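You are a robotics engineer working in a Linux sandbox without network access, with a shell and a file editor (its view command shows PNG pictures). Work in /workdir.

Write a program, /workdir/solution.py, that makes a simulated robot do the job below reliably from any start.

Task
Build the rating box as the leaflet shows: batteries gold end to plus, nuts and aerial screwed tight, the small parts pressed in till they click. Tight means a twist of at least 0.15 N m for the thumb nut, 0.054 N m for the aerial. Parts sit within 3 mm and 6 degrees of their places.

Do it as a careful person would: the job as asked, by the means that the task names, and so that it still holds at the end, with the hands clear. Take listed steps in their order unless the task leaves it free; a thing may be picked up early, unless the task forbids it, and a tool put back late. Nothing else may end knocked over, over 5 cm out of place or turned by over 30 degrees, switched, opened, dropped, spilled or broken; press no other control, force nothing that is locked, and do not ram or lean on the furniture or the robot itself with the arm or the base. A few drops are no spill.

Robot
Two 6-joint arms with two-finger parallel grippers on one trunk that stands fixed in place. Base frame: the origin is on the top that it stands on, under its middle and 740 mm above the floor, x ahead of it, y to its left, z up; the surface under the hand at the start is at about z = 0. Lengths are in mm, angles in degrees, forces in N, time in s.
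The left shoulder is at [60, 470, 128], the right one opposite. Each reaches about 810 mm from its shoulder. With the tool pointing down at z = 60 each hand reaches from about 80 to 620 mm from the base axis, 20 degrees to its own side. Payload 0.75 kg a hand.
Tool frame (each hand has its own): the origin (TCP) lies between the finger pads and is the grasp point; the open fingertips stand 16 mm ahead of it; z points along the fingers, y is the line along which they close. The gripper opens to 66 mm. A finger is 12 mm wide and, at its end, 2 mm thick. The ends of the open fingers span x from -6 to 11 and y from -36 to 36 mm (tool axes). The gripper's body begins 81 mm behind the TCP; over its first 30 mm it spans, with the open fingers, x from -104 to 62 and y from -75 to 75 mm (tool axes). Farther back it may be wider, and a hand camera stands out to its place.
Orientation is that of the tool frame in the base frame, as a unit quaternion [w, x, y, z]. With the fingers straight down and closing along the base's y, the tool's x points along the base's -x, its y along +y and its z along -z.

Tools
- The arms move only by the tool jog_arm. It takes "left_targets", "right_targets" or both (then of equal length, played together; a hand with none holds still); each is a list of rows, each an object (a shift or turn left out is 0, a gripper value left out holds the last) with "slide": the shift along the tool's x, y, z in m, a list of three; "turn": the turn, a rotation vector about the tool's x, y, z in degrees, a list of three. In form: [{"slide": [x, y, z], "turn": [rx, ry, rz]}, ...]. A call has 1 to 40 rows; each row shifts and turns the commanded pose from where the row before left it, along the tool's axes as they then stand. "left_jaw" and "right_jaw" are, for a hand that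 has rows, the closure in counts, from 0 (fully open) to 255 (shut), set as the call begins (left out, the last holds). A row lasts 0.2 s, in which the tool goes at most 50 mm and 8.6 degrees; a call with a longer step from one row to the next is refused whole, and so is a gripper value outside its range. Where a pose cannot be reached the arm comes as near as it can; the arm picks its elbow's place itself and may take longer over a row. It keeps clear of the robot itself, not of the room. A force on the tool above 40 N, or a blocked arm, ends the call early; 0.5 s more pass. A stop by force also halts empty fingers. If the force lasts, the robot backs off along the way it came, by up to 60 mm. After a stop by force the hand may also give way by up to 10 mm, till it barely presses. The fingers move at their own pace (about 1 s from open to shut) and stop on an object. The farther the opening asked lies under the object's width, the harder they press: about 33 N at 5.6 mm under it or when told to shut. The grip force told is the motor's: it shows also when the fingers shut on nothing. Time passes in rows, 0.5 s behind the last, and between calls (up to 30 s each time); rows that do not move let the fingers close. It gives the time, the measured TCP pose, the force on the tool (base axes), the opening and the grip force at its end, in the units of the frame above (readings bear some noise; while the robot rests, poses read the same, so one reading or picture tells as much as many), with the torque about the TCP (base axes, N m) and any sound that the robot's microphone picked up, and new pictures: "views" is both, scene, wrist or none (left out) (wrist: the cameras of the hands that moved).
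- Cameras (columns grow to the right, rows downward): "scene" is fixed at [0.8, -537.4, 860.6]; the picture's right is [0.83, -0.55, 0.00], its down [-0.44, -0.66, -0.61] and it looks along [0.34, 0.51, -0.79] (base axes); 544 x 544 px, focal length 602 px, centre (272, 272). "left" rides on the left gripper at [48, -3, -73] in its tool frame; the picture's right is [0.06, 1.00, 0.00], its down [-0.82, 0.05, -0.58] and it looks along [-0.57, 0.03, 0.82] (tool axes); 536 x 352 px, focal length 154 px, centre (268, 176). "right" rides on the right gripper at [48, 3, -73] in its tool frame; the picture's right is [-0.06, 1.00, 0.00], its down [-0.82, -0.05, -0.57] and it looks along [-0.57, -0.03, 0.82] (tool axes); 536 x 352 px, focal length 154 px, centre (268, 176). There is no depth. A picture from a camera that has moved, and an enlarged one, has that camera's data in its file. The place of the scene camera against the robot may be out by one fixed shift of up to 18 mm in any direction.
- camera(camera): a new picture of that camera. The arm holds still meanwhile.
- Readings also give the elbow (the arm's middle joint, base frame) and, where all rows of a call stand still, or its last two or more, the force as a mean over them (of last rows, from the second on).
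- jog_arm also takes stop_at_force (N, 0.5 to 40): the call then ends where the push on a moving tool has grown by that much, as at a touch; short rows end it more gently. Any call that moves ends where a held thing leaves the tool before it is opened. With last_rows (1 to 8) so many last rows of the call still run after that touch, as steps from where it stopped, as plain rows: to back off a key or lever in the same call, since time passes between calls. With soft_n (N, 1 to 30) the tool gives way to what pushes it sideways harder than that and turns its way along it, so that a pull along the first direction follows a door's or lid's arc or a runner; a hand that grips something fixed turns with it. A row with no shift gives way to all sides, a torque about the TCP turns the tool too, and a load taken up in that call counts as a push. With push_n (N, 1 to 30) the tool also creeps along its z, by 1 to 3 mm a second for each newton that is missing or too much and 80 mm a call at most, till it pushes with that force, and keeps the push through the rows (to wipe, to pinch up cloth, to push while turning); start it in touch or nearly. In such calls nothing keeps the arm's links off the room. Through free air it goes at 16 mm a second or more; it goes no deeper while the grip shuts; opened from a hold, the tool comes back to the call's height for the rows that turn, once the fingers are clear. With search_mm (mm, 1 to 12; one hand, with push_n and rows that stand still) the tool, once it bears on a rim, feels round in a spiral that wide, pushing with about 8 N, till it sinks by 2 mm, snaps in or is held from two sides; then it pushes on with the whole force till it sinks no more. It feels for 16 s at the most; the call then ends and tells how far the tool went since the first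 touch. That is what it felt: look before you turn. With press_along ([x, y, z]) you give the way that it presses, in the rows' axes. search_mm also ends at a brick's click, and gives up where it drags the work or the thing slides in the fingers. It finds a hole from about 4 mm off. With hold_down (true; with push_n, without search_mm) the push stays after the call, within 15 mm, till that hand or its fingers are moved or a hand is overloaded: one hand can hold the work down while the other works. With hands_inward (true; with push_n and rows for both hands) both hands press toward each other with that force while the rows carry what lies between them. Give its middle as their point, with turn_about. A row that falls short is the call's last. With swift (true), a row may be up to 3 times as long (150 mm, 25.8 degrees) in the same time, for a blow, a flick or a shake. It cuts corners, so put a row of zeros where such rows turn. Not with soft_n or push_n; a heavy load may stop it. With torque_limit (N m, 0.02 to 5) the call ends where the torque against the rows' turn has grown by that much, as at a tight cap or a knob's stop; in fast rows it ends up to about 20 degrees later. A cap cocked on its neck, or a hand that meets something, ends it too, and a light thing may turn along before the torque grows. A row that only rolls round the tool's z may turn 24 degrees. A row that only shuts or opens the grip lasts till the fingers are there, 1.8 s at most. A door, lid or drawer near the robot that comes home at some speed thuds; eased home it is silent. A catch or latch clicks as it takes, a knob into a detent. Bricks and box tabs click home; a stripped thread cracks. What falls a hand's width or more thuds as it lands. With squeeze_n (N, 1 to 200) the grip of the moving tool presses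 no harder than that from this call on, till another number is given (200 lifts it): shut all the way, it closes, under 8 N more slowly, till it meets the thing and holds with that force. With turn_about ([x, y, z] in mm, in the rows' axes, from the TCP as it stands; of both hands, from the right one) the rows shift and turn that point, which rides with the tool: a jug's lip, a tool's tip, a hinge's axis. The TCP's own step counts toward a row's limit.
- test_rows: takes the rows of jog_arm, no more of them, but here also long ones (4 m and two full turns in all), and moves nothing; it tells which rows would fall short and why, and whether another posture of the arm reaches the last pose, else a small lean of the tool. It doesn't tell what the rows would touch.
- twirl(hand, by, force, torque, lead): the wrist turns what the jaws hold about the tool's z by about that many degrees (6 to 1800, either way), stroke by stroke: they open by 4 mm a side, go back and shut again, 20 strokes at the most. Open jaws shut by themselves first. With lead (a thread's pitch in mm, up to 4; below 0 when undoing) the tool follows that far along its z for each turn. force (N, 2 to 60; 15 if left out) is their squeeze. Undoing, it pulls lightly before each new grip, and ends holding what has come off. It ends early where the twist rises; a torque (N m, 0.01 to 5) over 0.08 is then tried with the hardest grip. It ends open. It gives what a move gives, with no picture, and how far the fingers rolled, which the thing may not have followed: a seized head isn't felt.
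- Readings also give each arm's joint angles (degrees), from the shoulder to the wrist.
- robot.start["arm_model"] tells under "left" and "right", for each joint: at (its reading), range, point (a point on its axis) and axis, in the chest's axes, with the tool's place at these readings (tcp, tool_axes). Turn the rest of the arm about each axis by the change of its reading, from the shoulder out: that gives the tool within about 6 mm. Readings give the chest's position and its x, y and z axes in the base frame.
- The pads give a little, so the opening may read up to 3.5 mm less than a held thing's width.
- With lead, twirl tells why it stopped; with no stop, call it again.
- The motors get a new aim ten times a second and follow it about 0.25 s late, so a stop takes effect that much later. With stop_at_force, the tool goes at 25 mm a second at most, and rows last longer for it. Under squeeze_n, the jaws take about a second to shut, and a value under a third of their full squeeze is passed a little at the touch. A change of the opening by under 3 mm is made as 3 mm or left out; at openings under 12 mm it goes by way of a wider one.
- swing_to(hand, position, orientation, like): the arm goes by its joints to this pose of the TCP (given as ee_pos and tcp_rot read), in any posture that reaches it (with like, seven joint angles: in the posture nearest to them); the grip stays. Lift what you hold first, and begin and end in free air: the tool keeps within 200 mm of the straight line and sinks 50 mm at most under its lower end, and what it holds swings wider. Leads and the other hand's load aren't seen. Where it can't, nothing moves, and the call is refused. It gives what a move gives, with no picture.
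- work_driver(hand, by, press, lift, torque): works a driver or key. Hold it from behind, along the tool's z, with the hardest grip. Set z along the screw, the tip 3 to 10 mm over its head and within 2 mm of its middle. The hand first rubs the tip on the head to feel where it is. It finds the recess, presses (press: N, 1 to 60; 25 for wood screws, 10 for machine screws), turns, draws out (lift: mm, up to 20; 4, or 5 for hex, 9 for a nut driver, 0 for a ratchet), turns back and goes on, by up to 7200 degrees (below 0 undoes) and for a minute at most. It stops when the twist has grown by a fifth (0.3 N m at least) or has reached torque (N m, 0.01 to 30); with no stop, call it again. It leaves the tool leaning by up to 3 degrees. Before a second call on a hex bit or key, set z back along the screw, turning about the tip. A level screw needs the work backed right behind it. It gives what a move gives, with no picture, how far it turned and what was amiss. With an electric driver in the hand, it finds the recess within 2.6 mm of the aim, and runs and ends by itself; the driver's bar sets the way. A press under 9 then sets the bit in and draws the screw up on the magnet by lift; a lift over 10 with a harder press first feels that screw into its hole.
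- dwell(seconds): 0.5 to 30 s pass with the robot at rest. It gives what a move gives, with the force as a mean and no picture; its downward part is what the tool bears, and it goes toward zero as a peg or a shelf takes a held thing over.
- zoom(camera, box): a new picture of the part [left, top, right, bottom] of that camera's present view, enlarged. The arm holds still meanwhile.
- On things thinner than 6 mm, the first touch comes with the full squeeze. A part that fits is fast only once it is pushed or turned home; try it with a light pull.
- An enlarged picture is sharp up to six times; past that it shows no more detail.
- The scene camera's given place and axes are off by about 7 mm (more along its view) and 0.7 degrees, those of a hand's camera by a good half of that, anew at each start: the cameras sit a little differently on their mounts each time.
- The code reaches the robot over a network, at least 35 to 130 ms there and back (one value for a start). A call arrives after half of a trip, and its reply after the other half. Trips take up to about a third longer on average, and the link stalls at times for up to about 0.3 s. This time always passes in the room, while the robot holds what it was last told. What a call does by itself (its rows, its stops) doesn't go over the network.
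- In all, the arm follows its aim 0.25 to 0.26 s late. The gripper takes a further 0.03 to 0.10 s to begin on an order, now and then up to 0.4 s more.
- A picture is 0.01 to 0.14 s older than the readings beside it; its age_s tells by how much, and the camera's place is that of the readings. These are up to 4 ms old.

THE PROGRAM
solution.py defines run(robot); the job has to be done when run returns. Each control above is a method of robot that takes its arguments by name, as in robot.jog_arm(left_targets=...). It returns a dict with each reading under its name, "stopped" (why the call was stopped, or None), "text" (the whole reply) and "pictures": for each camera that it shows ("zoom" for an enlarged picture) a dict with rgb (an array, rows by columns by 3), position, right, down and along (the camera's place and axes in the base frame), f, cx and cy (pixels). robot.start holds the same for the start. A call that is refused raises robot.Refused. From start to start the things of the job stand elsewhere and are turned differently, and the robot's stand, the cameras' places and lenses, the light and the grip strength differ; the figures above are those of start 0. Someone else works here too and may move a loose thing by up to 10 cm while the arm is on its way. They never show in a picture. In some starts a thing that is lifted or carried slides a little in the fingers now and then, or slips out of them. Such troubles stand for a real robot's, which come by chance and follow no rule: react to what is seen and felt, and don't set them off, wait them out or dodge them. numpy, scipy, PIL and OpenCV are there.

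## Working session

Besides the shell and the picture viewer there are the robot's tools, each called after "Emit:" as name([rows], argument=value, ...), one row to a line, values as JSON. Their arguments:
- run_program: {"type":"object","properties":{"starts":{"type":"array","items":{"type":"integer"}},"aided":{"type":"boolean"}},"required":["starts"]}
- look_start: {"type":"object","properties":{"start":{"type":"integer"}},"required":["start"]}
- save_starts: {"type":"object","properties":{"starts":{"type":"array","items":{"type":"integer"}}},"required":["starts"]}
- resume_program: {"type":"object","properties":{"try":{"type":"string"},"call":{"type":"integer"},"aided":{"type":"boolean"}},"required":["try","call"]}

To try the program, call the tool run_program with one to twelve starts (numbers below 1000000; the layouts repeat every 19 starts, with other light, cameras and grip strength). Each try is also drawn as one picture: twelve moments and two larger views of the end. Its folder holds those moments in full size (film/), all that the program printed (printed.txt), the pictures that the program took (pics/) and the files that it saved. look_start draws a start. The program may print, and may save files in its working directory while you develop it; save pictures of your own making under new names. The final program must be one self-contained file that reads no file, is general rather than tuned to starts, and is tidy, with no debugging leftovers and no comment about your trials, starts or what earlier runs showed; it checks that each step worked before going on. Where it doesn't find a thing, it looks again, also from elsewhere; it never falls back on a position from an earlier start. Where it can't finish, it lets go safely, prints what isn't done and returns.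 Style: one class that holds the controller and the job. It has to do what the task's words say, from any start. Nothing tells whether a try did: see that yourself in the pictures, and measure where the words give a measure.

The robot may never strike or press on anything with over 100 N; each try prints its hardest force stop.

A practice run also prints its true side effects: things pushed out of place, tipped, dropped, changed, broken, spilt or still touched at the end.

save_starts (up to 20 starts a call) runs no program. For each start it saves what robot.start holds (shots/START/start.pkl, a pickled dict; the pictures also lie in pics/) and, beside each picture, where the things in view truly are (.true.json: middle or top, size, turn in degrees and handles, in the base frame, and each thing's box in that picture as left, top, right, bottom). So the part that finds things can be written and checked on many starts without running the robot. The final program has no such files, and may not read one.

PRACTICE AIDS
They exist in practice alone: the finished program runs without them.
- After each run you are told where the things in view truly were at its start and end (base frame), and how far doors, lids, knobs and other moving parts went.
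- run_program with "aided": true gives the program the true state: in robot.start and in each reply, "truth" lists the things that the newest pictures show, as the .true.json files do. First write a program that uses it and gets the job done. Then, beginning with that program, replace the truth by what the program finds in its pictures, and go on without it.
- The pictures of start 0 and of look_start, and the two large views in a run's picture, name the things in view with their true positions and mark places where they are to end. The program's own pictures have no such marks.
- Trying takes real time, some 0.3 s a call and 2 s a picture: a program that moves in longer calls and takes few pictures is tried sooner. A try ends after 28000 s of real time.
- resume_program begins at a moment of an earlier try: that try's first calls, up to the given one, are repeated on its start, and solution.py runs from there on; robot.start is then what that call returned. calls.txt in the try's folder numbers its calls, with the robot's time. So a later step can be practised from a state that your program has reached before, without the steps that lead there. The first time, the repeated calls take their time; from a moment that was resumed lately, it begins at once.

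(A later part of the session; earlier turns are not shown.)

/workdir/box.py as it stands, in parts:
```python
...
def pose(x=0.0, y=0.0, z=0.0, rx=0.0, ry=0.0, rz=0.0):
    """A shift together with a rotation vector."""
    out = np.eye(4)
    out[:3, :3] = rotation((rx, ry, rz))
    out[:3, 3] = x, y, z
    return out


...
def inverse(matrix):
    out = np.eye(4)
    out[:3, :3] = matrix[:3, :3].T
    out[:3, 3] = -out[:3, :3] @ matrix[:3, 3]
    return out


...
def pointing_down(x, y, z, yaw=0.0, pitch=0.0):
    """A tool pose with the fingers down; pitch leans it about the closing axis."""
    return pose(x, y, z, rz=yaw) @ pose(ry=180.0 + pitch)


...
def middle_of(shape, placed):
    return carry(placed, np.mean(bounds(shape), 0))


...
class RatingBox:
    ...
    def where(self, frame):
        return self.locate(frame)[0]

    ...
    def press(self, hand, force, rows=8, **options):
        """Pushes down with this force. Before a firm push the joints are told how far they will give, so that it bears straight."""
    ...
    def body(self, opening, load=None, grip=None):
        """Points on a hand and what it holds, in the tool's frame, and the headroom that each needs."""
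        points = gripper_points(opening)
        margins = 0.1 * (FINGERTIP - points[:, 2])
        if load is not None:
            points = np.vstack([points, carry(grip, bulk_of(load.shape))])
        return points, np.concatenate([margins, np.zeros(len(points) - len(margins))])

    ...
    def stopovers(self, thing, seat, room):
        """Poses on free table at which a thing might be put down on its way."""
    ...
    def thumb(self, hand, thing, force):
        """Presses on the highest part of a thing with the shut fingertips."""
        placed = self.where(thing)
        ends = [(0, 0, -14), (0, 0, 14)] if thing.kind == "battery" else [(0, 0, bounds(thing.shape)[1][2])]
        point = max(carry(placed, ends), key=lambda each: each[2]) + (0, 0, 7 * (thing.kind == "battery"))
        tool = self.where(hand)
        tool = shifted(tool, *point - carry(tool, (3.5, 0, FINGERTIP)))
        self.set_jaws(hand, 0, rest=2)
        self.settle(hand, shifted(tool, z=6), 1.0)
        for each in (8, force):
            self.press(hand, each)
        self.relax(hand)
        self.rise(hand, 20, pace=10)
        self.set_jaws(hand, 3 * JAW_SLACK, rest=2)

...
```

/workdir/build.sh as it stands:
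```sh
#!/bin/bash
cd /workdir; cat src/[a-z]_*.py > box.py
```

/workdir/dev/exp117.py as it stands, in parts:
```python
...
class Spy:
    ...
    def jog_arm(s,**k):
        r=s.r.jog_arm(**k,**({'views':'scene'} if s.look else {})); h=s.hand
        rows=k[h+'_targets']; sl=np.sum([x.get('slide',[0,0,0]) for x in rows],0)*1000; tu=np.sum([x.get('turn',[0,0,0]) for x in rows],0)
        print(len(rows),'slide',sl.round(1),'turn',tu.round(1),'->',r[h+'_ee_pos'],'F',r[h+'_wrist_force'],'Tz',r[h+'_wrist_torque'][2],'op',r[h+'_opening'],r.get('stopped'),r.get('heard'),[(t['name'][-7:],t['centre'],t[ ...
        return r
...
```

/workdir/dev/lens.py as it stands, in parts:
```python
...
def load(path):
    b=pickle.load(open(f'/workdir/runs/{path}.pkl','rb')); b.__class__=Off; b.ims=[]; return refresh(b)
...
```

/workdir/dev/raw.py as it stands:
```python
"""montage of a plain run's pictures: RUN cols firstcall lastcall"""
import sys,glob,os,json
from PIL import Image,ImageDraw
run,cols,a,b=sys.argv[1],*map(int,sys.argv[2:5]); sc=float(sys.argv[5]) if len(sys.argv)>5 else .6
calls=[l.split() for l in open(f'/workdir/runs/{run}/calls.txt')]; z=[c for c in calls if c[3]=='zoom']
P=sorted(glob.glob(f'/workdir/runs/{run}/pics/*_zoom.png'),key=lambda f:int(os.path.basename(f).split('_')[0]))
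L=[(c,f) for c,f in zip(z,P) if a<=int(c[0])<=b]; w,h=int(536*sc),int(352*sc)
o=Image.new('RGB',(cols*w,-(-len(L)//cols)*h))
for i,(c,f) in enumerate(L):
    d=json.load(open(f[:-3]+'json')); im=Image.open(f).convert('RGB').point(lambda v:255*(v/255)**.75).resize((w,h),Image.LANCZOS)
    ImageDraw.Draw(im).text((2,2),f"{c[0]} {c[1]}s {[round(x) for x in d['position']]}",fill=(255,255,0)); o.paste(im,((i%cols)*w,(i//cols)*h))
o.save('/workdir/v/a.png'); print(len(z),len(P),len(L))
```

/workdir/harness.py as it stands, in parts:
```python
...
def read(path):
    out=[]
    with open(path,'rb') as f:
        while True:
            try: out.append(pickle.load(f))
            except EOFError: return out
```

View /workdir/v/a.png

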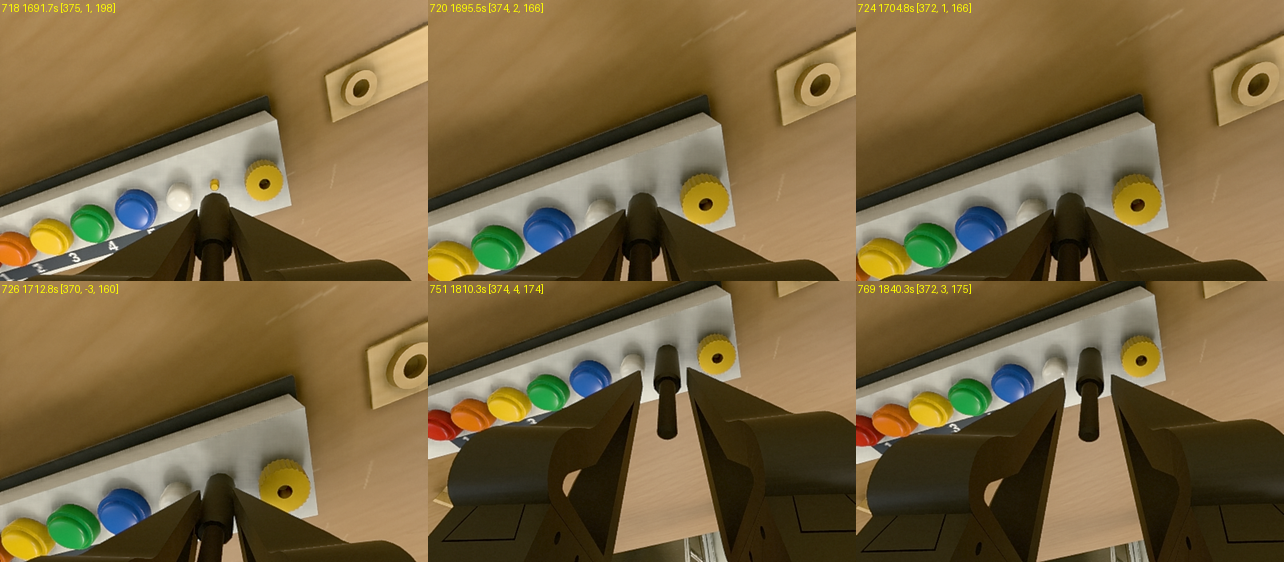

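View /workdir/runs/090_start131/film.png

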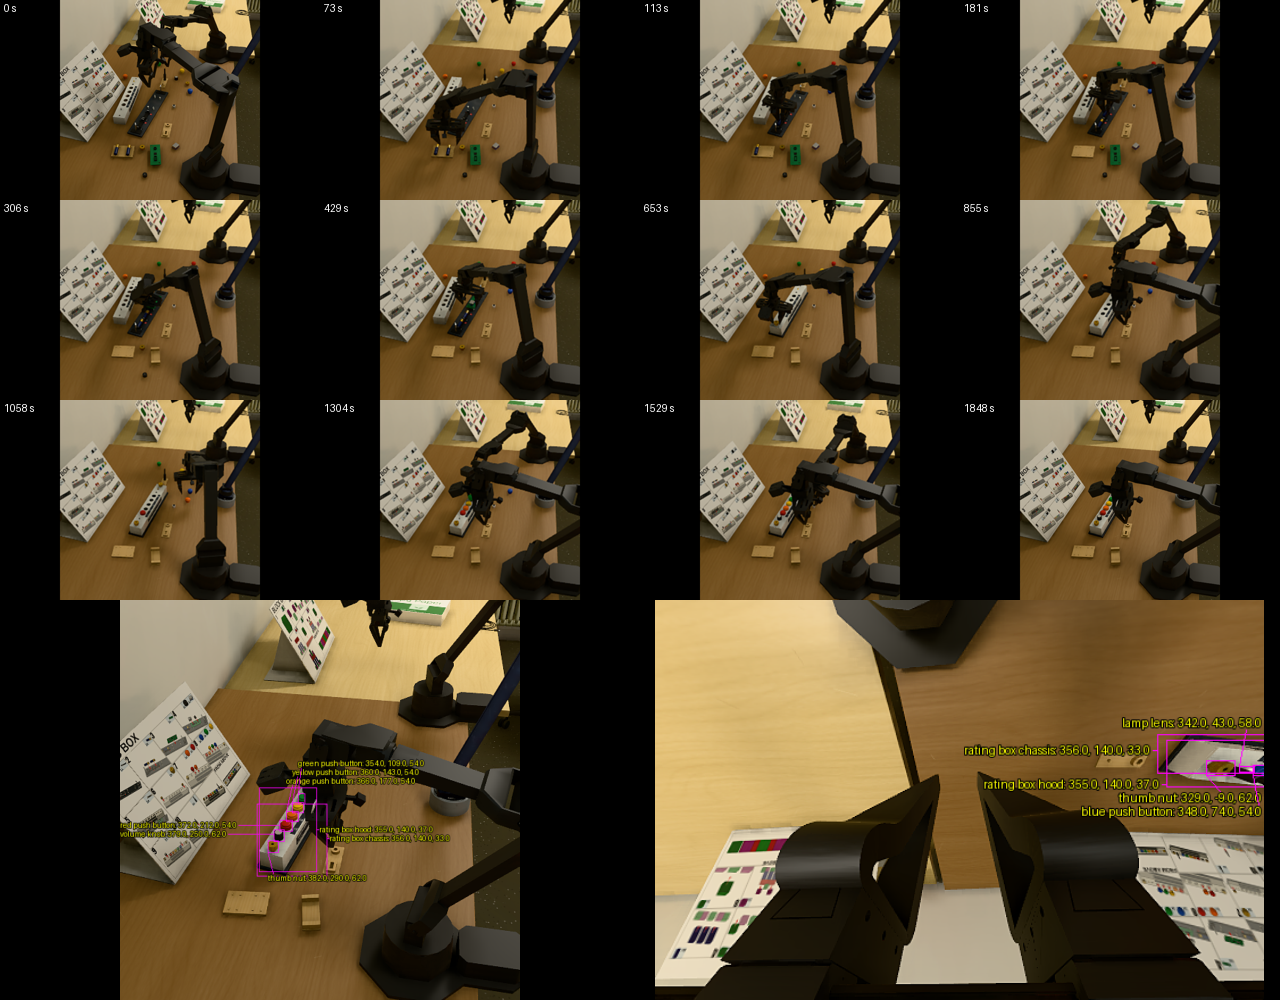

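View /workdir/runs/090_start129/film.png

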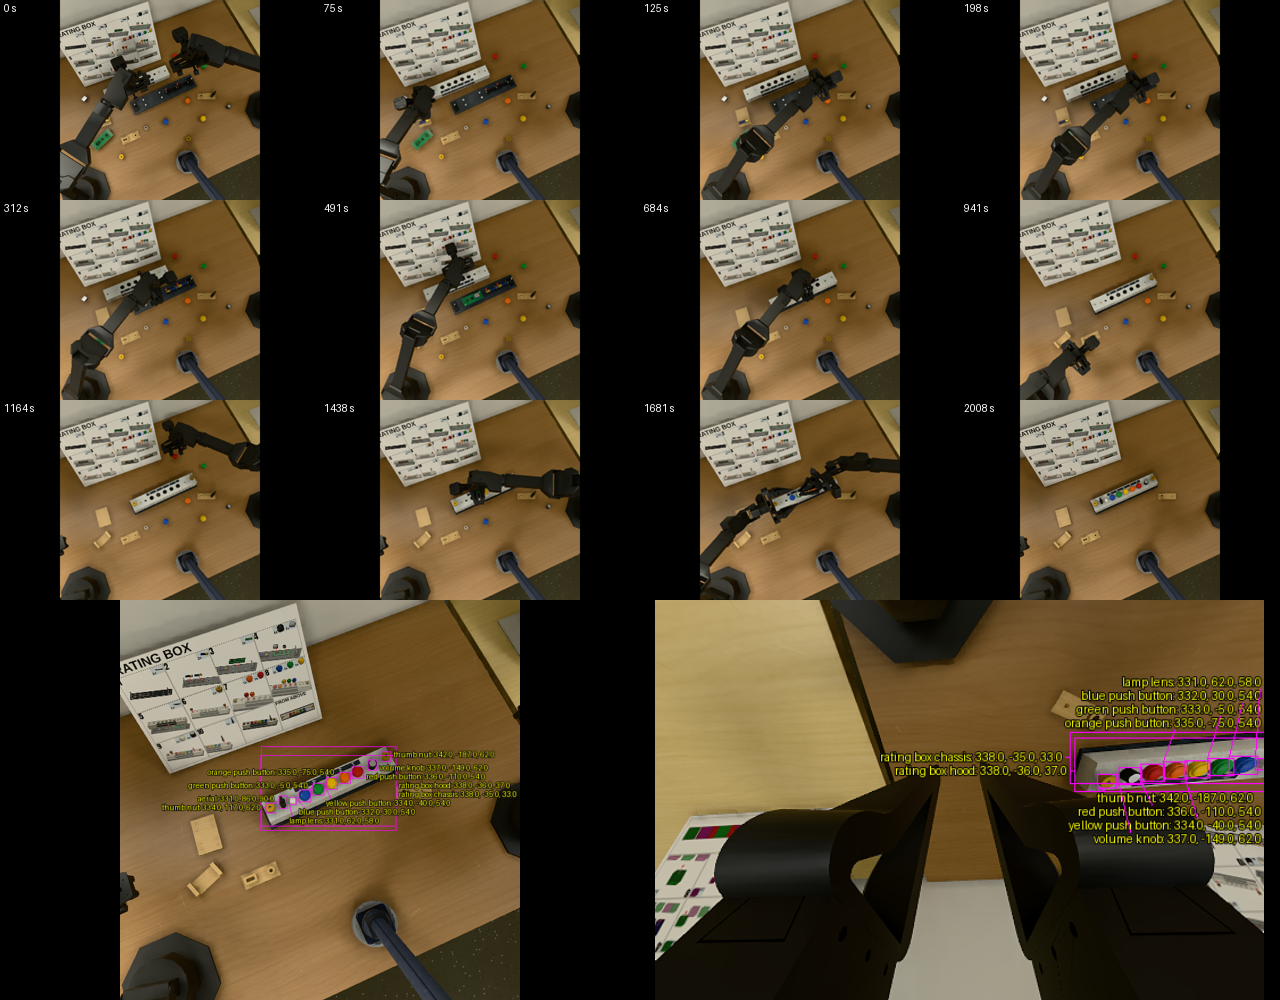

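```bash
cd /workdir && python - <<'E'
import json,glob,os
run='090_start129'
calls=[l.split() for l in open(f'runs/{run}/calls.txt')]
P=sorted(glob.glob(f'runs/{run}/pics/*_zoom.json'),key=lambda f:int(os.path.basename(f).split('_')[0])); it=iter(P)
t0=0; line=''
for c in calls:
    t=float(c[1])
    if c[3]=='zoom':
        d=json.load(open(next(it))); print(line,'|',c[0],round(t),[round(x) for x in d['position']]); line=''
    elif c[3]=='jog_arm': line+=f'{t-t0:.1f} '
    t0=t
E
```

```text
2.6 1.8  | 3 4 [153, 399, 334]
1.9  | 5 6 [153, 399, 334]
2.5 2.1  | 8 11 [152, -399, 334]
2.0  | 10 13 [151, -399, 334]
2.5  | 12 16 [203, 113, 337]
1.6  | 14 18 [235, 116, 320]
2.2  | 16 20 [238, 368, 316]
1.6  | 18 22 [205, 366, 343]
1.4  | 20 23 [158, 300, 349]
1.9  | 22 25 [122, 110, 353]
2.9 2.4  | 25 30 [204, -118, 337]
1.6  | 27 32 [235, -114, 318]
2.2  | 29 34 [236, -368, 316]
1.6  | 31 36 [202, -365, 343]
1.4  | 33 38 [157, -296, 352]
1.8  | 35 39 [124, -116, 349]
2.8 33.2  | 38 76 [370, 209, 117]
3.1  | 40 79 [374, 210, 89]
3.4 3.2 3.1 1.4 1.4 1.8 6.3  | 48 99 [327, -63, 120]
4.0 4.1  | 51 108 [329, -59, 89]
4.6 3.9 4.2 4.2 4.0 4.0 3.9 4.2 4.0 4.2 4.1 4.0 4.2 4.0 2.7  | 67 168 [331, -60, 80]
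3.4 2.7 3.0  | 71 177 [331, -60, 79]
2.3 2.0 1.8 1.2  | 76 184 [334, -61, 111]
2.0 3.8 4.0 4.1 4.2 4.2 4.0 2.1 4.4 2.4 1.6 0.9 1.4  | 90 224 [336, -44, 101]
1.9 4.3 4.0 4.1 4.0 4.2 2.2 2.6 1.3 1.6 1.4  | 102 255 [339, -78, 115]
6.3  | 104 262 [320, 235, 138]
2.9  | 106 265 [326, 234, 106]
3.4 3.2 2.9 3.0 1.4 1.6 1.8 5.7  | 115 288 [322, -16, 141]
3.7  | 117 292 [324, -12, 111]
4.2 2.8  | 120 299 [322, -13, 100]
3.3 1.6 1.2 1.2 1.7 1.2  | 127 309 [325, -13, 126]
2.7  | 129 312 [337, 79, 165]
4.1  | 131 316 [338, 74, 116]
4.0  | 133 320 [337, 76, 116]
1.4 6.4  | 136 328 [269, 286, 144]
3.0  | 138 331 [265, 282, 122]
3.3 2.9 3.0 1.4 1.3 1.7 6.3  | 146 351 [339, 74, 153]
3.8  | 148 354 [338, 77, 115]
4.2 2.8  | 151 362 [339, 75, 106]
1.8 1.1 1.8  | 155 366 [338, 77, 140]
3.7  | 157 370 [458, 385, 139]
3.8 3.6  | 160 377 [452, 379, 112]
4.0 3.8 3.7 1.4 1.4 1.8 3.1  | 168 397 [334, 51, 163]
3.8 3.8  | 171 404 [338, 54, 129]
4.3 3.8 3.8 3.7 3.8 2.8  | 178 426 [340, 54, 124]
13.0 1.1 1.4 1.2 1.7  | 184 445 [340, 56, 146]
4.6  | 186 450 [437, 41, 128]
3.8 3.5 3.7  | 190 461 [434, 38, 96]
3.8 3.6 3.8 3.7 3.8 3.8 3.8 3.9 3.7 3.6 4.0 3.6 1.3 1.4 2.0 2.8  | 207 513 [303, 114, 142]
3.6  | 209 517 [300, 117, 111]
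4.1 3.8 3.8 3.9 3.8 3.8 3.7 3.8 2.8  | 219 550 [301, 118, 102]
3.4 2.8 1.5 1.2 1.8  | 225 561 [299, 121, 129]
2.8  | 227 564 [337, 77, 171]
3.6  | 229 568 [338, 78, 139]
6.3  | 231 574 [346, -75, 180]
4.4  | 233 579 [345, -74, 137]
3.6 3.4 3.3  | 237 589 [346, -74, 132]
1.5 6.2  | 240 597 [442, 115, 149]
3.6  | 242 600 [442, 118, 138]
4.1 3.8 3.8 3.8 3.8 3.7 3.8 3.8 3.8 1.9 1.2 0.9 1.4 1.9 6.4  | 258 648 [343, -75, 164]
4.4  | 260 653 [348, -72, 136]
3.8 3.4 3.4 3.4 3.3 3.4 3.4 3.4 3.2 3.4 3.4 3.3 3.5 3.4 2.8  | 276 704 [346, -75, 116]
1.8 1.2 1.7  | 280 708 [346, -75, 144]
5.1 4.6  | 283 718 [44, -22, 136]
3.2 3.4  | 286 725 [53, -19, 118]
3.7 3.4 3.3 3.2 1.6 1.0 1.5 1.9 4.2  | 296 749 [310, -217, 184]
3.7 3.1  | 299 756 [309, -218, 160]
4.1 3.3 3.4 3.4 3.4 3.2 3.3 3.2 3.2 2.8  | 310 789 [309, -217, 152]
1.6 1.2 2.2 1.1 1.2 3.0 3.5 1.2 3.2 3.2 1.1 3.0 3.2 1.2 2.9 3.2 1.3 3.0 3.2 1.1 3.2 3.2 1.1 3.1 1.2 1.9 1.6  | 338 849 [306, -217, 163]
3.5 3.2 3.3 3.4 3.4 1.1 2.3 1.2 3.0 3.3 1.2 3.0 3.3 1.3 3.1 3.4 1.4 2.0 1.6  | 358 897 [307, -218, 161]
3.1 3.4 3.2 3.1 3.2 1.2 1.2 1.1 1.2 1.2 1.1 1.4 1.3 1.1 1.3 1.3 1.1 1.3 1.1 1.4 1.8  | 380 933 [308, -218, 163]
1.5 3.1 2.9  | 384 941 [126, 317, 136]
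2.9  | 386 944 [129, 317, 115]
3.4 1.5 1.4 1.6 2.4  | 392 954 [313, 160, 189]
3.9  | 394 958 [310, 160, 164]
4.0 3.8 3.7 3.8 3.8 2.7  | 401 980 [311, 161, 154]
1.7 1.2 2.1 1.2 1.7 3.0 3.1 1.2 3.0 3.3 1.2 2.9 4.0 1.2 3.1 4.0 1.2 3.1 3.2 1.2 3.3 3.2 1.6 2.9 1.2 2.0 1.7  | 429 1043 [312, 161, 166]
3.9 3.8 3.7 3.8 3.8 3.7 3.8 3.8 3.8 1.1 2.7 1.2 3.0 3.1 1.2 3.0 3.2 1.1 3.2 3.6 1.4 2.1 1.6  | 453 1108 [311, 163, 165]
3.9 3.5 3.8 1.2 1.1 1.2 1.2 1.1 1.2 1.3 1.2 1.2 1.4 1.7  | 468 1133 [312, 164, 164]
1.6 3.7 3.1  | 472 1142 [453, -168, 150]
3.5 3.8  | 475 1149 [459, -172, 124]
3.9 3.8 3.8 3.7 3.8 3.8 3.8 3.7 3.8 1.4 1.6 1.9 2.8  | 489 1191 [307, -149, 188]
4.1 3.8  | 492 1199 [312, -145, 162]
4.5 3.8 3.7 2.8 1.4 1.3 1.2 1.8 3.5  | 502 1223 [313, -144, 177]
3.5  | 504 1227 [211, -126, 146]
3.3 3.4  | 507 1233 [212, -122, 124]
3.3 1.4 1.4 1.8 3.3  | 513 1245 [322, -116, 192]
4.3 3.8  | 516 1253 [319, -118, 162]
4.4 3.8 3.8 3.8 3.7 2.8  | 523 1275 [318, -116, 156]
17.3  | 525 1293 [316, -123, 148]
3.9 2.5 2.6 1.6 1.1 1.8  | 532 1306 [314, -124, 165]
3.2  | 534 1310 [126, -198, 146]
2.9  | 536 1313 [130, -200, 118]
3.4 3.2 3.2 3.1 3.2 1.4 1.6 1.7 2.5  | 546 1336 [322, -84, 189]
4.5 3.7  | 549 1344 [315, -89, 154]
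4.4 3.8 3.8 3.7 3.8 3.8 3.8 3.7 2.8 1.2 1.3 1.2 1.8 1.1  | 564 1385 [316, -90, 170]
3.5  | 566 1388 [354, -302, 144]
3.0  | 568 1391 [351, -306, 122]
3.4 3.4 3.4 3.2 3.1 1.4 1.4 1.8 2.7  | 578 1415 [312, -46, 187]
3.5 3.8  | 581 1422 [318, -49, 161]
4.3 3.8 3.7 3.8 3.6 3.7 3.8 3.8 3.8 3.8 3.5 2.8 1.2 1.3 1.2 1.2 1.7 1.0  | 600 1474 [318, -46, 181]
4.7 3.8  | 603 1483 [191, 62, 153]
3.6  | 605 1487 [198, 62, 121]
4.2 3.7 3.8 3.8 3.6 3.7 1.4 1.6 1.8 1.9  | 616 1516 [324, 79, 192]
4.1 3.6  | 619 1524 [318, 78, 159]
4.2 3.8 3.8 3.7 3.8 2.7 1.2 1.4 1.2 1.7 1.2  | 631 1553 [318, 76, 176]
4.5 2.5  | 634 1560 [122, -337, 133]
2.8 3.0  | 637 1566 [123, -336, 115]
3.2 3.0 1.6 1.4 1.6 2.8  | 644 1579 [314, -186, 185]
3.5 3.1  | 647 1586 [310, -189, 162]
3.8 3.4 3.2 3.3 3.4 3.4 3.4 2.7 1.2 1.2 1.1 1.8  | 660 1618 [308, -191, 171]
3.7  | 662 1622 [196, 54, 126]
3.8  | 664 1626 [198, 48, 104]
4.3 3.7 3.8 3.8 3.8 1.3 1.0 1.4 1.9 2.9 4.9 2.3 4.1  | 678 1665 [344, -68, 272]
 | 679 1665 [261, 180, 270]
3.9  | 681 1669 [258, 142, 263]
3.8 1.9 3.4 1.4 1.9  | 687 1682 [261, 121, 259]
3.8 3.6  | 690 1689 [263, 108, 259]
4.0 3.8 1.9 1.8 2.0 5.3 4.2  | 698 1712 [189, 304, 337]
3.9  | 700 1716 [329, 105, 192]
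4.0  | 702 1720 [334, 108, 162]
4.4 3.8 3.9 2.7  | 707 1735 [332, 108, 154]
17.3  | 709 1752 [334, 109, 153]
3.3 2.6 1.5 1.2 1.8  | 715 1762 [334, 108, 179]
7.1 2.7  | 718 1772 [197, -283, 157]
3.0 3.0  | 721 1778 [196, -280, 141]
3.7 2.0 1.5 1.9 2.2  | 727 1790 [139, -44, 154]
3.7 3.8 2.5 1.5 1.1 1.8 1.5 4.2 4.8  | 737 1815 [147, 53, 156]
3.8 3.7  | 740 1822 [152, 43, 139]
4.0 3.7 3.8 3.8 3.8 2.0 1.3 1.9 2.5  | 750 1849 [311, 131, 208]
4.2 3.7  | 753 1857 [309, 128, 177]
4.3 3.8 3.7 3.8 3.8 3.5 3.8 3.8 3.8 2.8  | 764 1894 [310, 126, 167]
2.0 5.3 1.2 1.1 3.1 10.6 1.1 3.0 10.1 1.2 3.2 9.4 1.1 3.0 11.7 1.2 3.2 6.1 1.4 1.3 1.6  | 786 1976 [309, 128, 178]
3.6 3.8 3.8 1.1 1.3 1.2 1.3 1.1 1.2 1.4 1.1 1.2 1.4 1.5  | 801 2002 [309, 128, 180]
```

```bash
cd /workdir && cat > solution.py <<'E'
def run(robot):
    s = robot.start
    print("stopped:", s.get("stopped"), "| heard:", s.get("heard"), s["left_ee_pos"], s["left_wrist_force"])
    r = robot.jog_arm(left_targets=[{"slide": [0, 0, -0.015]}] * 3 + [{}], views="both")
    print(r.get("heard"), [(t["name"], t["centre"], t["tilt"]) for t in r.get("truth", []) if t["name"] in ("battery", "rating box chassis")])
E
```

```text
(no output)
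```

Emit:
resume_program(try="090_start129", call=98, aided=true)

```text
start 129: the program ran to its end; ended at 252 s after 1 calls; force stops 1, the hardest at 40 N; side effects: none; picture: runs/091_start129/film.png
truly, at the start (base frame, mm): rating box chassis middle [340.0, -32.0, 33.0], turned 92.0 degrees; circuit board middle [247.0, 323.0, 22.0], turned -69.0 degrees; rating box hood middle [440.0, 70.0, 28.0], turned -90.0 degrees; battery middle [326.0, 287.0, 15.0], turned -95.0 degrees; battery middle [375.0, 283.0, 15.0], turned -95.0 degrees; radio module middle [474.0, 340.0, 8.0], turned 121.0 degrees; buzzer middle [497.0, 38.0, 8.0], turned -8.0 degrees; thumb nut middle [90.0, -51.0, 9.0], turned 145.0 degrees; thumb nut middle [139.0, 268.0, 9.0], turned -11.0 degrees; red push button middle [504.0, -170.0, 12.0], turned -60.0 degrees; orange push button middle [259.0, -126.0, 12.0], turned -83.0 degrees; yellow push button middle [149.0, -157.0, 12.0], turned 68.0 degrees; green push button middle [394.0, -284.0, 12.0], turned -178.0 degrees; blue push button middle [206.0, 15.0, 12.0], turned 53.0 degrees; volume knob middle [153.0, -300.0, 9.0], turned -134.0 degrees; lamp lens middle [217.0, 113.0, 10.0], turned 177.0 degrees
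truly, at the end (base frame, mm): rating box chassis middle [340.0, -32.0, 33.0], turned 92.0 degrees; circuit board middle [247.0, 323.0, 22.0], turned -69.0 degrees; rating box hood middle [440.0, 70.0, 28.0], turned -90.0 degrees; battery middle [326.0, 288.0, 15.0], turned -95.0 degrees; battery middle [344.0, -140.0, 21.0], turned 93.0 degrees; radio module middle [474.0, 340.0, 8.0], turned 121.0 degrees; buzzer middle [497.0, 38.0, 8.0], turned -8.0 degrees; thumb nut middle [90.0, -51.0, 9.0], turned 145.0 degrees; thumb nut middle [139.0, 268.0, 9.0], turned -11.0 degrees; red push button middle [504.0, -170.0, 12.0], turned -60.0 degrees; orange push button middle [259.0, -126.0, 12.0], turned -83.0 degrees; yellow push button middle [149.0, -157.0, 12.0], turned 68.0 degrees; green push button middle [394.0, -284.0, 12.0], turned -178.0 degrees; blue push button middle [206.0, 15.0, 12.0], turned 53.0 degrees; volume knob middle [153.0, -300.0, 9.0], turned -134.0 degrees; lamp lens middle [217.0, 113.0, 10.0], turned 177.0 degrees
stopped: stopped in row 11 (left hand): the force on the tool passed its limit at 40 N (the readings are from after the stop); the commanded pose is now the measured one | heard: None [353.6, -148.9, 39.4] [-0.6, 1.5, 3.3]
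None [('rating box chassis', [340.0, -32.0, 33.0], 0), ('battery', [326.0, 288.0, 15.0], 10), ('battery', [344.0, -140.0, 21.0], 40)]
```

```bash
cd /workdir && cp /tmp/box_090.py solution.py && python dev/raw.py 090_start129 3 48 129 .8
```

```text
134 134 14
```

View /workdir/v/a.png

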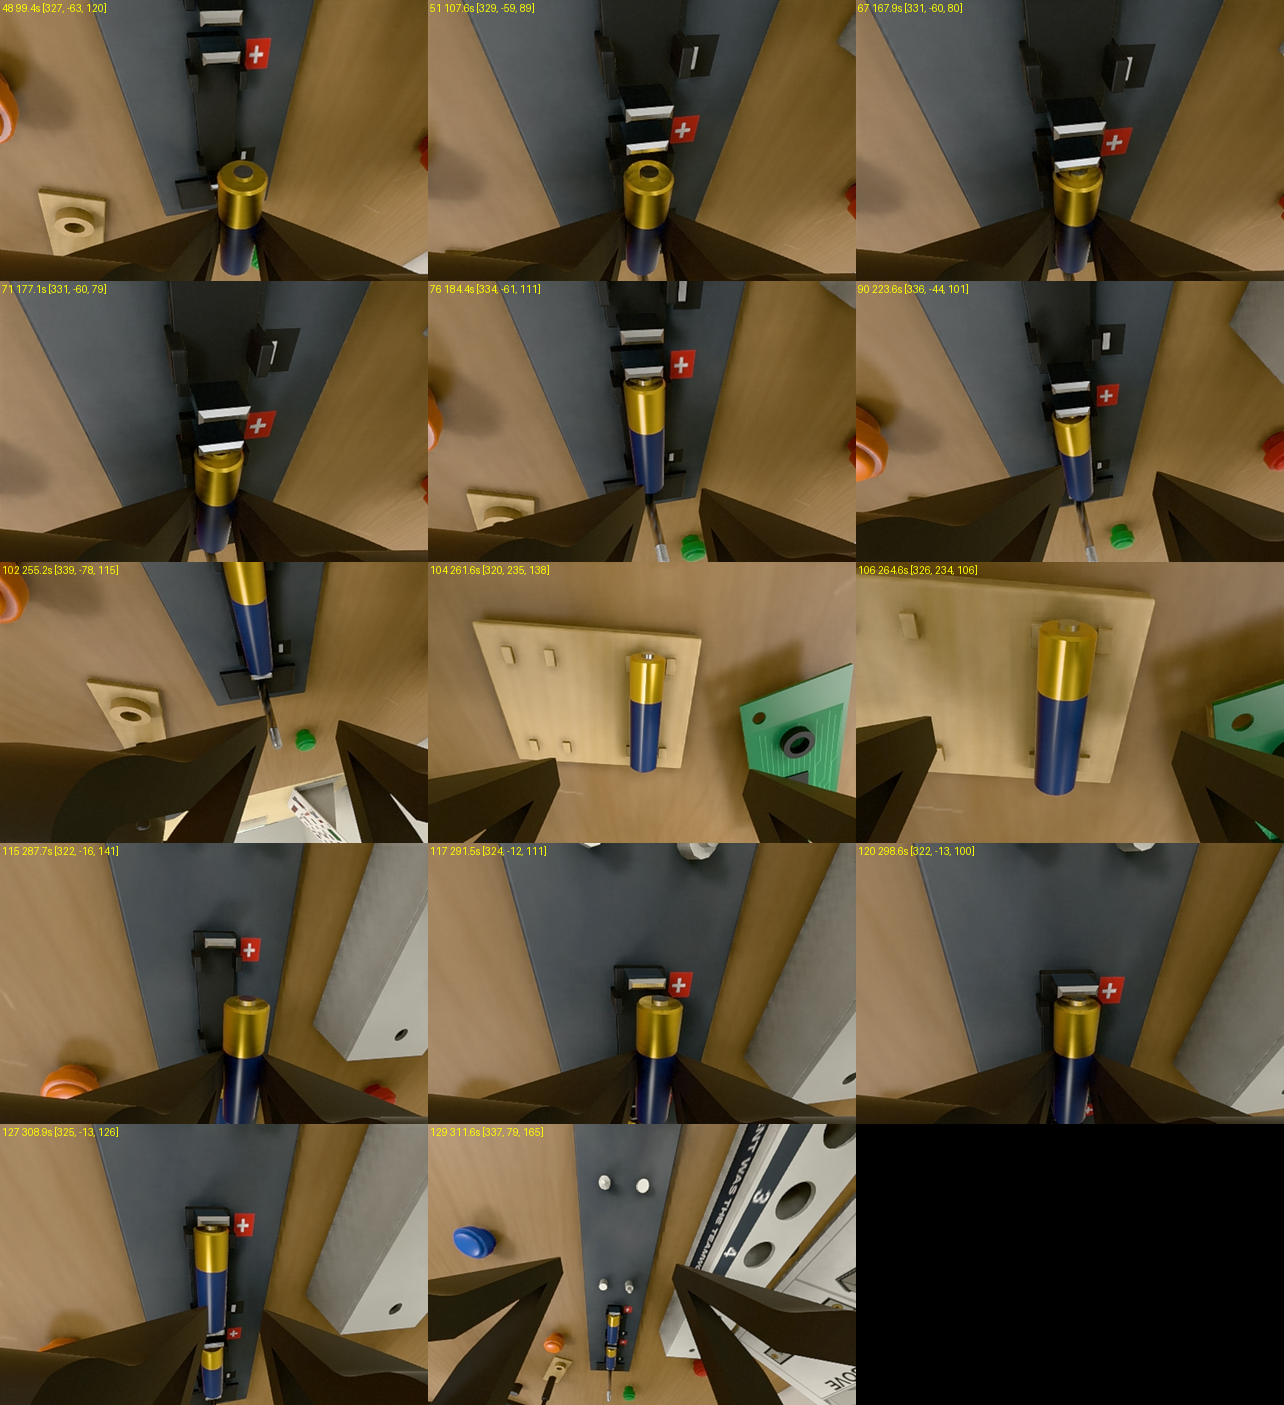

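```bash
cd /workdir && cmp solution.py /tmp/box_090.py && cmp box.py /tmp/box_090.py && echo same && cat > solution.py <<'E'
def run(robot):
    s = robot.start
    print("stopped:", s.get("stopped"), "| heard:", s.get("heard"), s["left_ee_pos"], s["left_wrist_force"])
    r = robot.jog_arm(left_targets=[{"slide": [0, 0, -0.015]}] * 3 + [{}], views="both")
    print(r.get("heard"), [(t["name"], t["centre"], t["tilt"]) for t in r.get("truth", []) if t["name"] in ("battery", "rating box chassis")])
E
```

```text
same
```

Emit:
resume_program(try="090_start129", call=85, aided=true)

```text
start 129: the program ran to its end; ended at 219 s after 1 calls; force stops 0; side effects: rating base is still touched; rating cell1 is still touched; picture: runs/092_start129/film.png
truly, at the start (base frame, mm): rating box chassis middle [340.0, -32.0, 33.0], turned 92.0 degrees; circuit board middle [247.0, 323.0, 22.0], turned -69.0 degrees; rating box hood middle [440.0, 70.0, 28.0], turned -90.0 degrees; battery middle [326.0, 287.0, 15.0], turned -95.0 degrees; battery middle [375.0, 283.0, 15.0], turned -95.0 degrees; radio module middle [474.0, 340.0, 8.0], turned 121.0 degrees; buzzer middle [497.0, 38.0, 8.0], turned -8.0 degrees; thumb nut middle [90.0, -51.0, 9.0], turned 145.0 degrees; thumb nut middle [139.0, 268.0, 9.0], turned -11.0 degrees; red push button middle [504.0, -170.0, 12.0], turned -60.0 degrees; orange push button middle [259.0, -126.0, 12.0], turned -83.0 degrees; yellow push button middle [149.0, -157.0, 12.0], turned 68.0 degrees; green push button middle [394.0, -284.0, 12.0], turned -178.0 degrees; blue push button middle [206.0, 15.0, 12.0], turned 53.0 degrees; volume knob middle [153.0, -300.0, 9.0], turned -134.0 degrees; lamp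 lens middle [217.0, 113.0, 10.0], turned 177.0 degrees
truly, at the end (base frame, mm): rating box chassis middle [330.0, -12.0, 33.0], turned 91.0 degrees; circuit board middle [247.0, 323.0, 22.0], turned -69.0 degrees; rating box hood middle [440.0, 70.0, 28.0], turned -90.0 degrees; battery middle [326.0, 288.0, 15.0], turned -95.0 degrees; battery middle [331.0, -120.0, 23.0], turned 93.0 degrees; radio module middle [474.0, 340.0, 8.0], turned 121.0 degrees; buzzer middle [497.0, 38.0, 8.0], turned -8.0 degrees; thumb nut middle [90.0, -51.0, 9.0], turned 145.0 degrees; thumb nut middle [139.0, 268.0, 9.0], turned -11.0 degrees; red push button middle [504.0, -170.0, 12.0], turned -60.0 degrees; orange push button middle [259.0, -126.0, 12.0], turned -83.0 degrees; yellow push button middle [149.0, -157.0, 12.0], turned 68.0 degrees; green push button middle [394.0, -284.0, 12.0], turned -178.0 degrees; blue push button middle [206.0, 15.0, 12.0], turned 53.0 degrees; volume knob middle [153.0, -300.0, 9.0], turned -134.0 degrees; lamp lens middle [217.0, 113.0, 10.0], turned 177.0 degrees
stopped: None | heard: None [350.4, -119.3, 40.6] [-0.1, 1.1, 22.0]
None [('rating box chassis', [330.0, -12.0, 33.0], 0), ('battery', [326.0, 288.0, 15.0], 10), ('battery', [331.0, -120.0, 23.0], 12)]
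```

```bash
cd /workdir && cp /tmp/box_090.py solution.py && awk '$1>=66 && $1<=102' runs/090_start129/calls.txt | tr '\n' ';'
```

```text
66 167.8 s jog_arm;67 167.9 s zoom;68 171.3 s jog_arm;69 174.0 s jog_arm;70 177.0 s jog_arm;71 177.1 s zoom;72 179.4 s jog_arm;73 181.4 s jog_arm;74 183.2 s jog_arm;75 184.4 s jog_arm;76 184.4 s zoom;77 186.4 s jog_arm;78 190.2 s jog_arm;79 194.2 s jog_arm;80 198.3 s jog_arm;81 202.5 s jog_arm;82 206.7 s jog_arm;83 210.7 s jog_arm;84 212.8 s jog_arm;85 217.2 s jog_arm;86 219.6 s jog_arm;87 221.2 s jog_arm;88 222.1 s jog_arm;89 223.5 s jog_arm;90 223.6 s zoom;91 225.5 s jog_arm;92 229.8 s jog_arm;93 233.8 s jog_arm;94 237.9 s jog_arm;95 241.9 s jog_arm;96 246.1 s jog_arm;97 248.3 s jog_arm;98 250.9 s jog_arm;99 252.2 s jog_arm;100 253.8 s jog_arm;101 255.2 s jog_arm;102 255.2 s zoom;
```

```bash
cd /workdir && cat > solution.py <<'E'
def run(robot):
    s = robot.start
    print("stopped:", s.get("stopped"), "| heard:", s.get("heard"), s["left_ee_pos"], s["left_wrist_force"])
    r = robot.camera(camera="left")
    print([(t["name"], t["centre"], t["tilt"]) for t in r.get("truth", []) if t["name"] in ("battery", "rating box chassis")])
E
```

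```text
(no output)
```

Emit:
resume_program(try="090_start129", call=97, aided=true)

```text
start 129: the program ran to its end; ended at 248 s after 1 calls; force stops 0; side effects: rating cell1 is still touched; picture: runs/093_start129/film.png
truly, at the start (base frame, mm): rating box chassis middle [340.0, -32.0, 33.0], turned 92.0 degrees; circuit board middle [247.0, 323.0, 22.0], turned -69.0 degrees; rating box hood middle [440.0, 70.0, 28.0], turned -90.0 degrees; battery middle [326.0, 287.0, 15.0], turned -95.0 degrees; battery middle [375.0, 283.0, 15.0], turned -95.0 degrees; radio module middle [474.0, 340.0, 8.0], turned 121.0 degrees; buzzer middle [497.0, 38.0, 8.0], turned -8.0 degrees; thumb nut middle [90.0, -51.0, 9.0], turned 145.0 degrees; thumb nut middle [139.0, 268.0, 9.0], turned -11.0 degrees; red push button middle [504.0, -170.0, 12.0], turned -60.0 degrees; orange push button middle [259.0, -126.0, 12.0], turned -83.0 degrees; yellow push button middle [149.0, -157.0, 12.0], turned 68.0 degrees; green push button middle [394.0, -284.0, 12.0], turned -178.0 degrees; blue push button middle [206.0, 15.0, 12.0], turned 53.0 degrees; volume knob middle [153.0, -300.0, 9.0], turned -134.0 degrees; lamp lens middle [217.0, 113.0, 10.0], turned 177.0 degrees
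truly, at the end (base frame, mm): rating box chassis middle [340.0, -32.0, 33.0], turned 92.0 degrees; circuit board middle [247.0, 323.0, 22.0], turned -69.0 degrees; rating box hood middle [440.0, 70.0, 28.0], turned -90.0 degrees; battery middle [326.0, 288.0, 15.0], turned -95.0 degrees; battery middle [344.0, -140.0, 21.0], turned 94.0 degrees; radio module middle [474.0, 340.0, 8.0], turned 121.0 degrees; buzzer middle [497.0, 38.0, 8.0], turned -8.0 degrees; thumb nut middle [90.0, -51.0, 9.0], turned 145.0 degrees; red push button middle [504.0, -170.0, 12.0], turned -60.0 degrees; orange push button middle [259.0, -126.0, 12.0], turned -83.0 degrees; yellow push button middle [149.0, -157.0, 12.0], turned 68.0 degrees; green push button middle [394.0, -284.0, 12.0], turned -178.0 degrees; blue push button middle [206.0, 15.0, 12.0], turned 53.0 degrees; volume knob middle [153.0, -300.0, 9.0], turned -134.0 degrees; lamp lens middle [217.0, 113.0, 10.0], turned 177.0 degrees; aerial middle [235.0, -251.0, 42.0], turned 157.0 degrees
stopped: None | heard: snap [344.2, -149.1, 46.7] [-1.2, 1.6, 8.2]
[('rating box chassis', [340.0, -32.0, 33.0], 0), ('battery', [326.0, 288.0, 15.0], 10), ('battery', [344.0, -140.0, 21.0], 12)]
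```

```bash
cd /workdir && cp /tmp/box_090.py solution.py; python - <<'E'
import glob,re
n=c=0; odd=[]
for f in sorted(glob.glob('/workdir/runs/0[4-7]*/log.txt')):
    kind=None; buf=[]
    for l in list(open(f))+['0 STEP 99 end']:
        if ' STEP ' in l:
            if kind=='battery' and any('SAVED done' in x for x in buf):
                n+=1; ok=any('snap' in x for x in buf); c+=ok
                if not ok: odd.append((f.split('/')[-2],[x.strip()[:130] for x in buf if re.search('PUSH|GAUGE|INSPECT|TRUE|REPLY',x)]))
            kind=l.split()[-1]; buf=[]
        else: buf.append(l)
print(n,c)
for o in odd[:4]: print(o[0]); print('\n'.join(o[1]))
E
grep -h REPLY runs/07*/log.txt | sed 's/^[0-9]* //' | cut -c1-110 | sort | uniq -c | sort -rn | head
```

```text
156 154
051_start15
417 TRUE chassis [340.0, -32.0] 92.0 | battery [-108.   -0.   21.] yaw 0 tilt 7
058_start76
153 REPLY stopped in row 14 (left hand): the force on the tool passed its limit at 45 N (the readings are from after the stop); th
157 TRUE chassis [363.0, 20.0] -83.0 | battery [-108.   -1.   21.] yaw 0 tilt 73
     37 REPLY None snap 
      6 REPLY stopped in row 2 (left hand): it sank and bears again, or is held from two sides; the commanded pose is 
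      4 REPLY stopped in row 2 (right hand): it sank and bears again, or is held from two sides; the commanded pose is
      3 REPLY stopped in row 5 (right hand): the torque grew by the amount asked; the commanded pose is now the measur
      2 REPLY stopped in row 8 (left hand): the torque grew by the amount asked; the commanded pose is now the measure
      1 REPLY stopped in row 9 (right hand): the torque grew by the amount asked; the commanded pose is now the measur
      1 REPLY stopped in row 9 (left hand): the torque grew by the amount asked; the commanded pose is now the measure
      1 REPLY stopped in row 8 (right hand): the torque grew by the amount asked; the commanded pose is now the measur
      1 REPLY stopped in row 7 (left hand): the torque grew by the amount asked; the commanded pose is now the measure
      1 REPLY stopped in row 6 (right hand): the torque grew by the amount asked; the commanded pose is now the measur
```

```bash
cd /workdir && cp -r src src_bak12 && python - <<'E'
p='src/h_handle.py'
s=open(p).read()
old="""        for each in (8, force):
            self.press(hand, each)
"""
new="""        clicked_before = self.clicked
        self.press(hand, 8)
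        if clicked_before or not self.clicked:
            self.press(hand, force)
"""
assert s.count(old)==1
open(p,'w').write(s.replace(old,new))
E
./build.sh; cp box.py /tmp/box_unwrapped.py; diff box.py /tmp/box_090.py; awk 'length>140 {print FILENAME":"FNR": "$0}' src/[a-z]_*.py
```

```text
2085,2088c2085,2086
<         clicked_before = self.clicked
<         self.press(hand, 8)
<         if clicked_before or not self.clicked:
<             self.press(hand, force)
---
>         for each in (8, force):
>             self.press(hand, each)
src/b_shapes.py:286:             yield (pitch, standing or yaw), 12.0 * crosswise, spun, pose(*at, rz=yaw) @ pose(rx=roll) @ pointing_down(0, 0, 0, 0, pitch) @ pose(*-back)
src/b_shapes.py:336:             if all(abs(rest[2, 2] - other[2, 2]) + abs(rest[2, 0] - other[2, 0]) + abs(rest[2, 3] - other[2, 3]) / 30 > 0.15 for other in rests):
src/d_class.py:275:             floor[:3, :3] += np.outer(sight, sight) * (0.5 * norm(sight) / picture.focus / fit.extent + (0.15 if thing.cover else 0.006)) ** 2
src/f_survey.py:102:                     seen += [SimpleNamespace(kind=kind, score=score, pose=placed, centre=middle_of(thing.shape, placed), level=level, picture=picture)
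src/f_survey.py:124:         return any(distance_to(other.shape, carry(inverse(self.where(other)), centre))[0] < (16 if not astray else 3 if other.kind in LARGE else 6)
src/f_survey.py:196:             cost, hand, tool = cheapest((self.strain(hand, tool, room, body) + abs(pitch - wanted) / 4, hand, tool) for hand, pitch, tool in views)
src/f_survey.py:215:         """Finds out how a thing lies: flat on the table, or else anyhow near one of these poses or on the box. Gives whether it is there."""
src/h_handle.py:79:         for handicap, deviations in ((0.0, (0.7, 0.1, 0.7, 0.3, 0.7, 0.3)), (0.15, (0.7, 0.1, 0.7, 0.5, 12, 0.5)), (0.4, (4, 0.3, 4, 1, 8, 1))):
src/h_handle.py:170:         best = cheapest(self.placing(thing, hand, inverse(thing.pose), stop, room) for stop in self.stopovers(thing, self.where(thing), room))
```

```bash
cd /workdir && python - <<'E'
import ast
def rep(p,a,b):
    s=open(p).read(); assert s.count(a)==1,(p,a); open(p,'w').write(s.replace(a,b))
rep('src/b_shapes.py',"""yield (pitch, standing or yaw), 12.0 * crosswise, spun, pose(*at, rz=yaw) @ pose(rx=roll) @ pointing_down(0, 0, 0, 0, pitch) @ pose(*-back)""",
"""yield ((pitch, standing or yaw), 12.0 * crosswise, spun,
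                   pose(*at, rz=yaw) @ pose(rx=roll) @ pointing_down(0, 0, 0, 0, pitch) @ pose(*-back))""")
rep('src/b_shapes.py',"/ 30 > 0.15 for other in rests):","/ 30 > 0.15\n                   for other in rests):")
rep('src/d_class.py',"/ picture.focus / fit.extent + (0.15 if thing.cover","/ picture.focus / fit.extent\n"+" "*55+"+ (0.15 if thing.cover")
rep('src/f_survey.py',"centre=middle_of(thing.shape, placed), level=level, picture=picture)","centre=middle_of(thing.shape, placed),\n"+" "*45+"level=level, picture=picture)")
rep('src/f_survey.py',"centre))[0] < (16 if not astray","centre))[0]\n"+" "*19+"< (16 if not astray")
rep('src/f_survey.py',"/ 4, hand, tool) for hand, pitch, tool in views)","/ 4, hand, tool)\n"+" "*40+"for hand, pitch, tool in views)")
rep('src/f_survey.py',"Finds out how a thing lies: flat on the table, or else anyhow near one of these poses or on the box. Gives whether it is there.","Finds out how a thing lies: flat on the table, or anyhow near these poses or on the box. Gives whether it is there.")
rep('src/h_handle.py',"(0.15, (0.7, 0.1, 0.7, 0.5, 12, 0.5)), (0.4,","(0.15, (0.7, 0.1, 0.7, 0.5, 12, 0.5)),\n"+" "*37+"(0.4,")
rep('src/h_handle.py',"inverse(thing.pose), stop, room) for stop in self.stopovers(thing, self.where(thing), room))","inverse(thing.pose), stop, room)\n"+" "*24+"for stop in self.stopovers(thing, self.where(thing), room))")
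E
./build.sh && python - <<'E'
import ast
def dump(p):
    t=ast.parse(open(p).read())
    for n in ast.walk(t):
        if isinstance(n,(ast.FunctionDef,ast.ClassDef,ast.Module)) and ast.get_docstring(n): n.body[0].value.value=''
    return ast.dump(t)
print('same code:',dump('/workdir/box.py')==dump('/tmp/box_unwrapped.py'))
E
cp box.py solution.py; cp box.py /tmp/box_094.py; python -c "import solution"; awk 'length>140' solution.py | wc -l; grep -c '^class ' solution.py; grep -n -i -E "start ?[0-9]|trial|debug|earlier run|truth|open\(" solution.py; grep -n "print(" solution.py
```

```text
same code: True
0
1
2286:                print(f"{kind}: {setback}")
2315:            print(f"Giving up: {failure}")
2320:                print(f"The {hand} hand is not parked: {failure}")
2322:        print(f"Not fitted: {', '.join(missing)}." if missing else "The rating box is built.")
```

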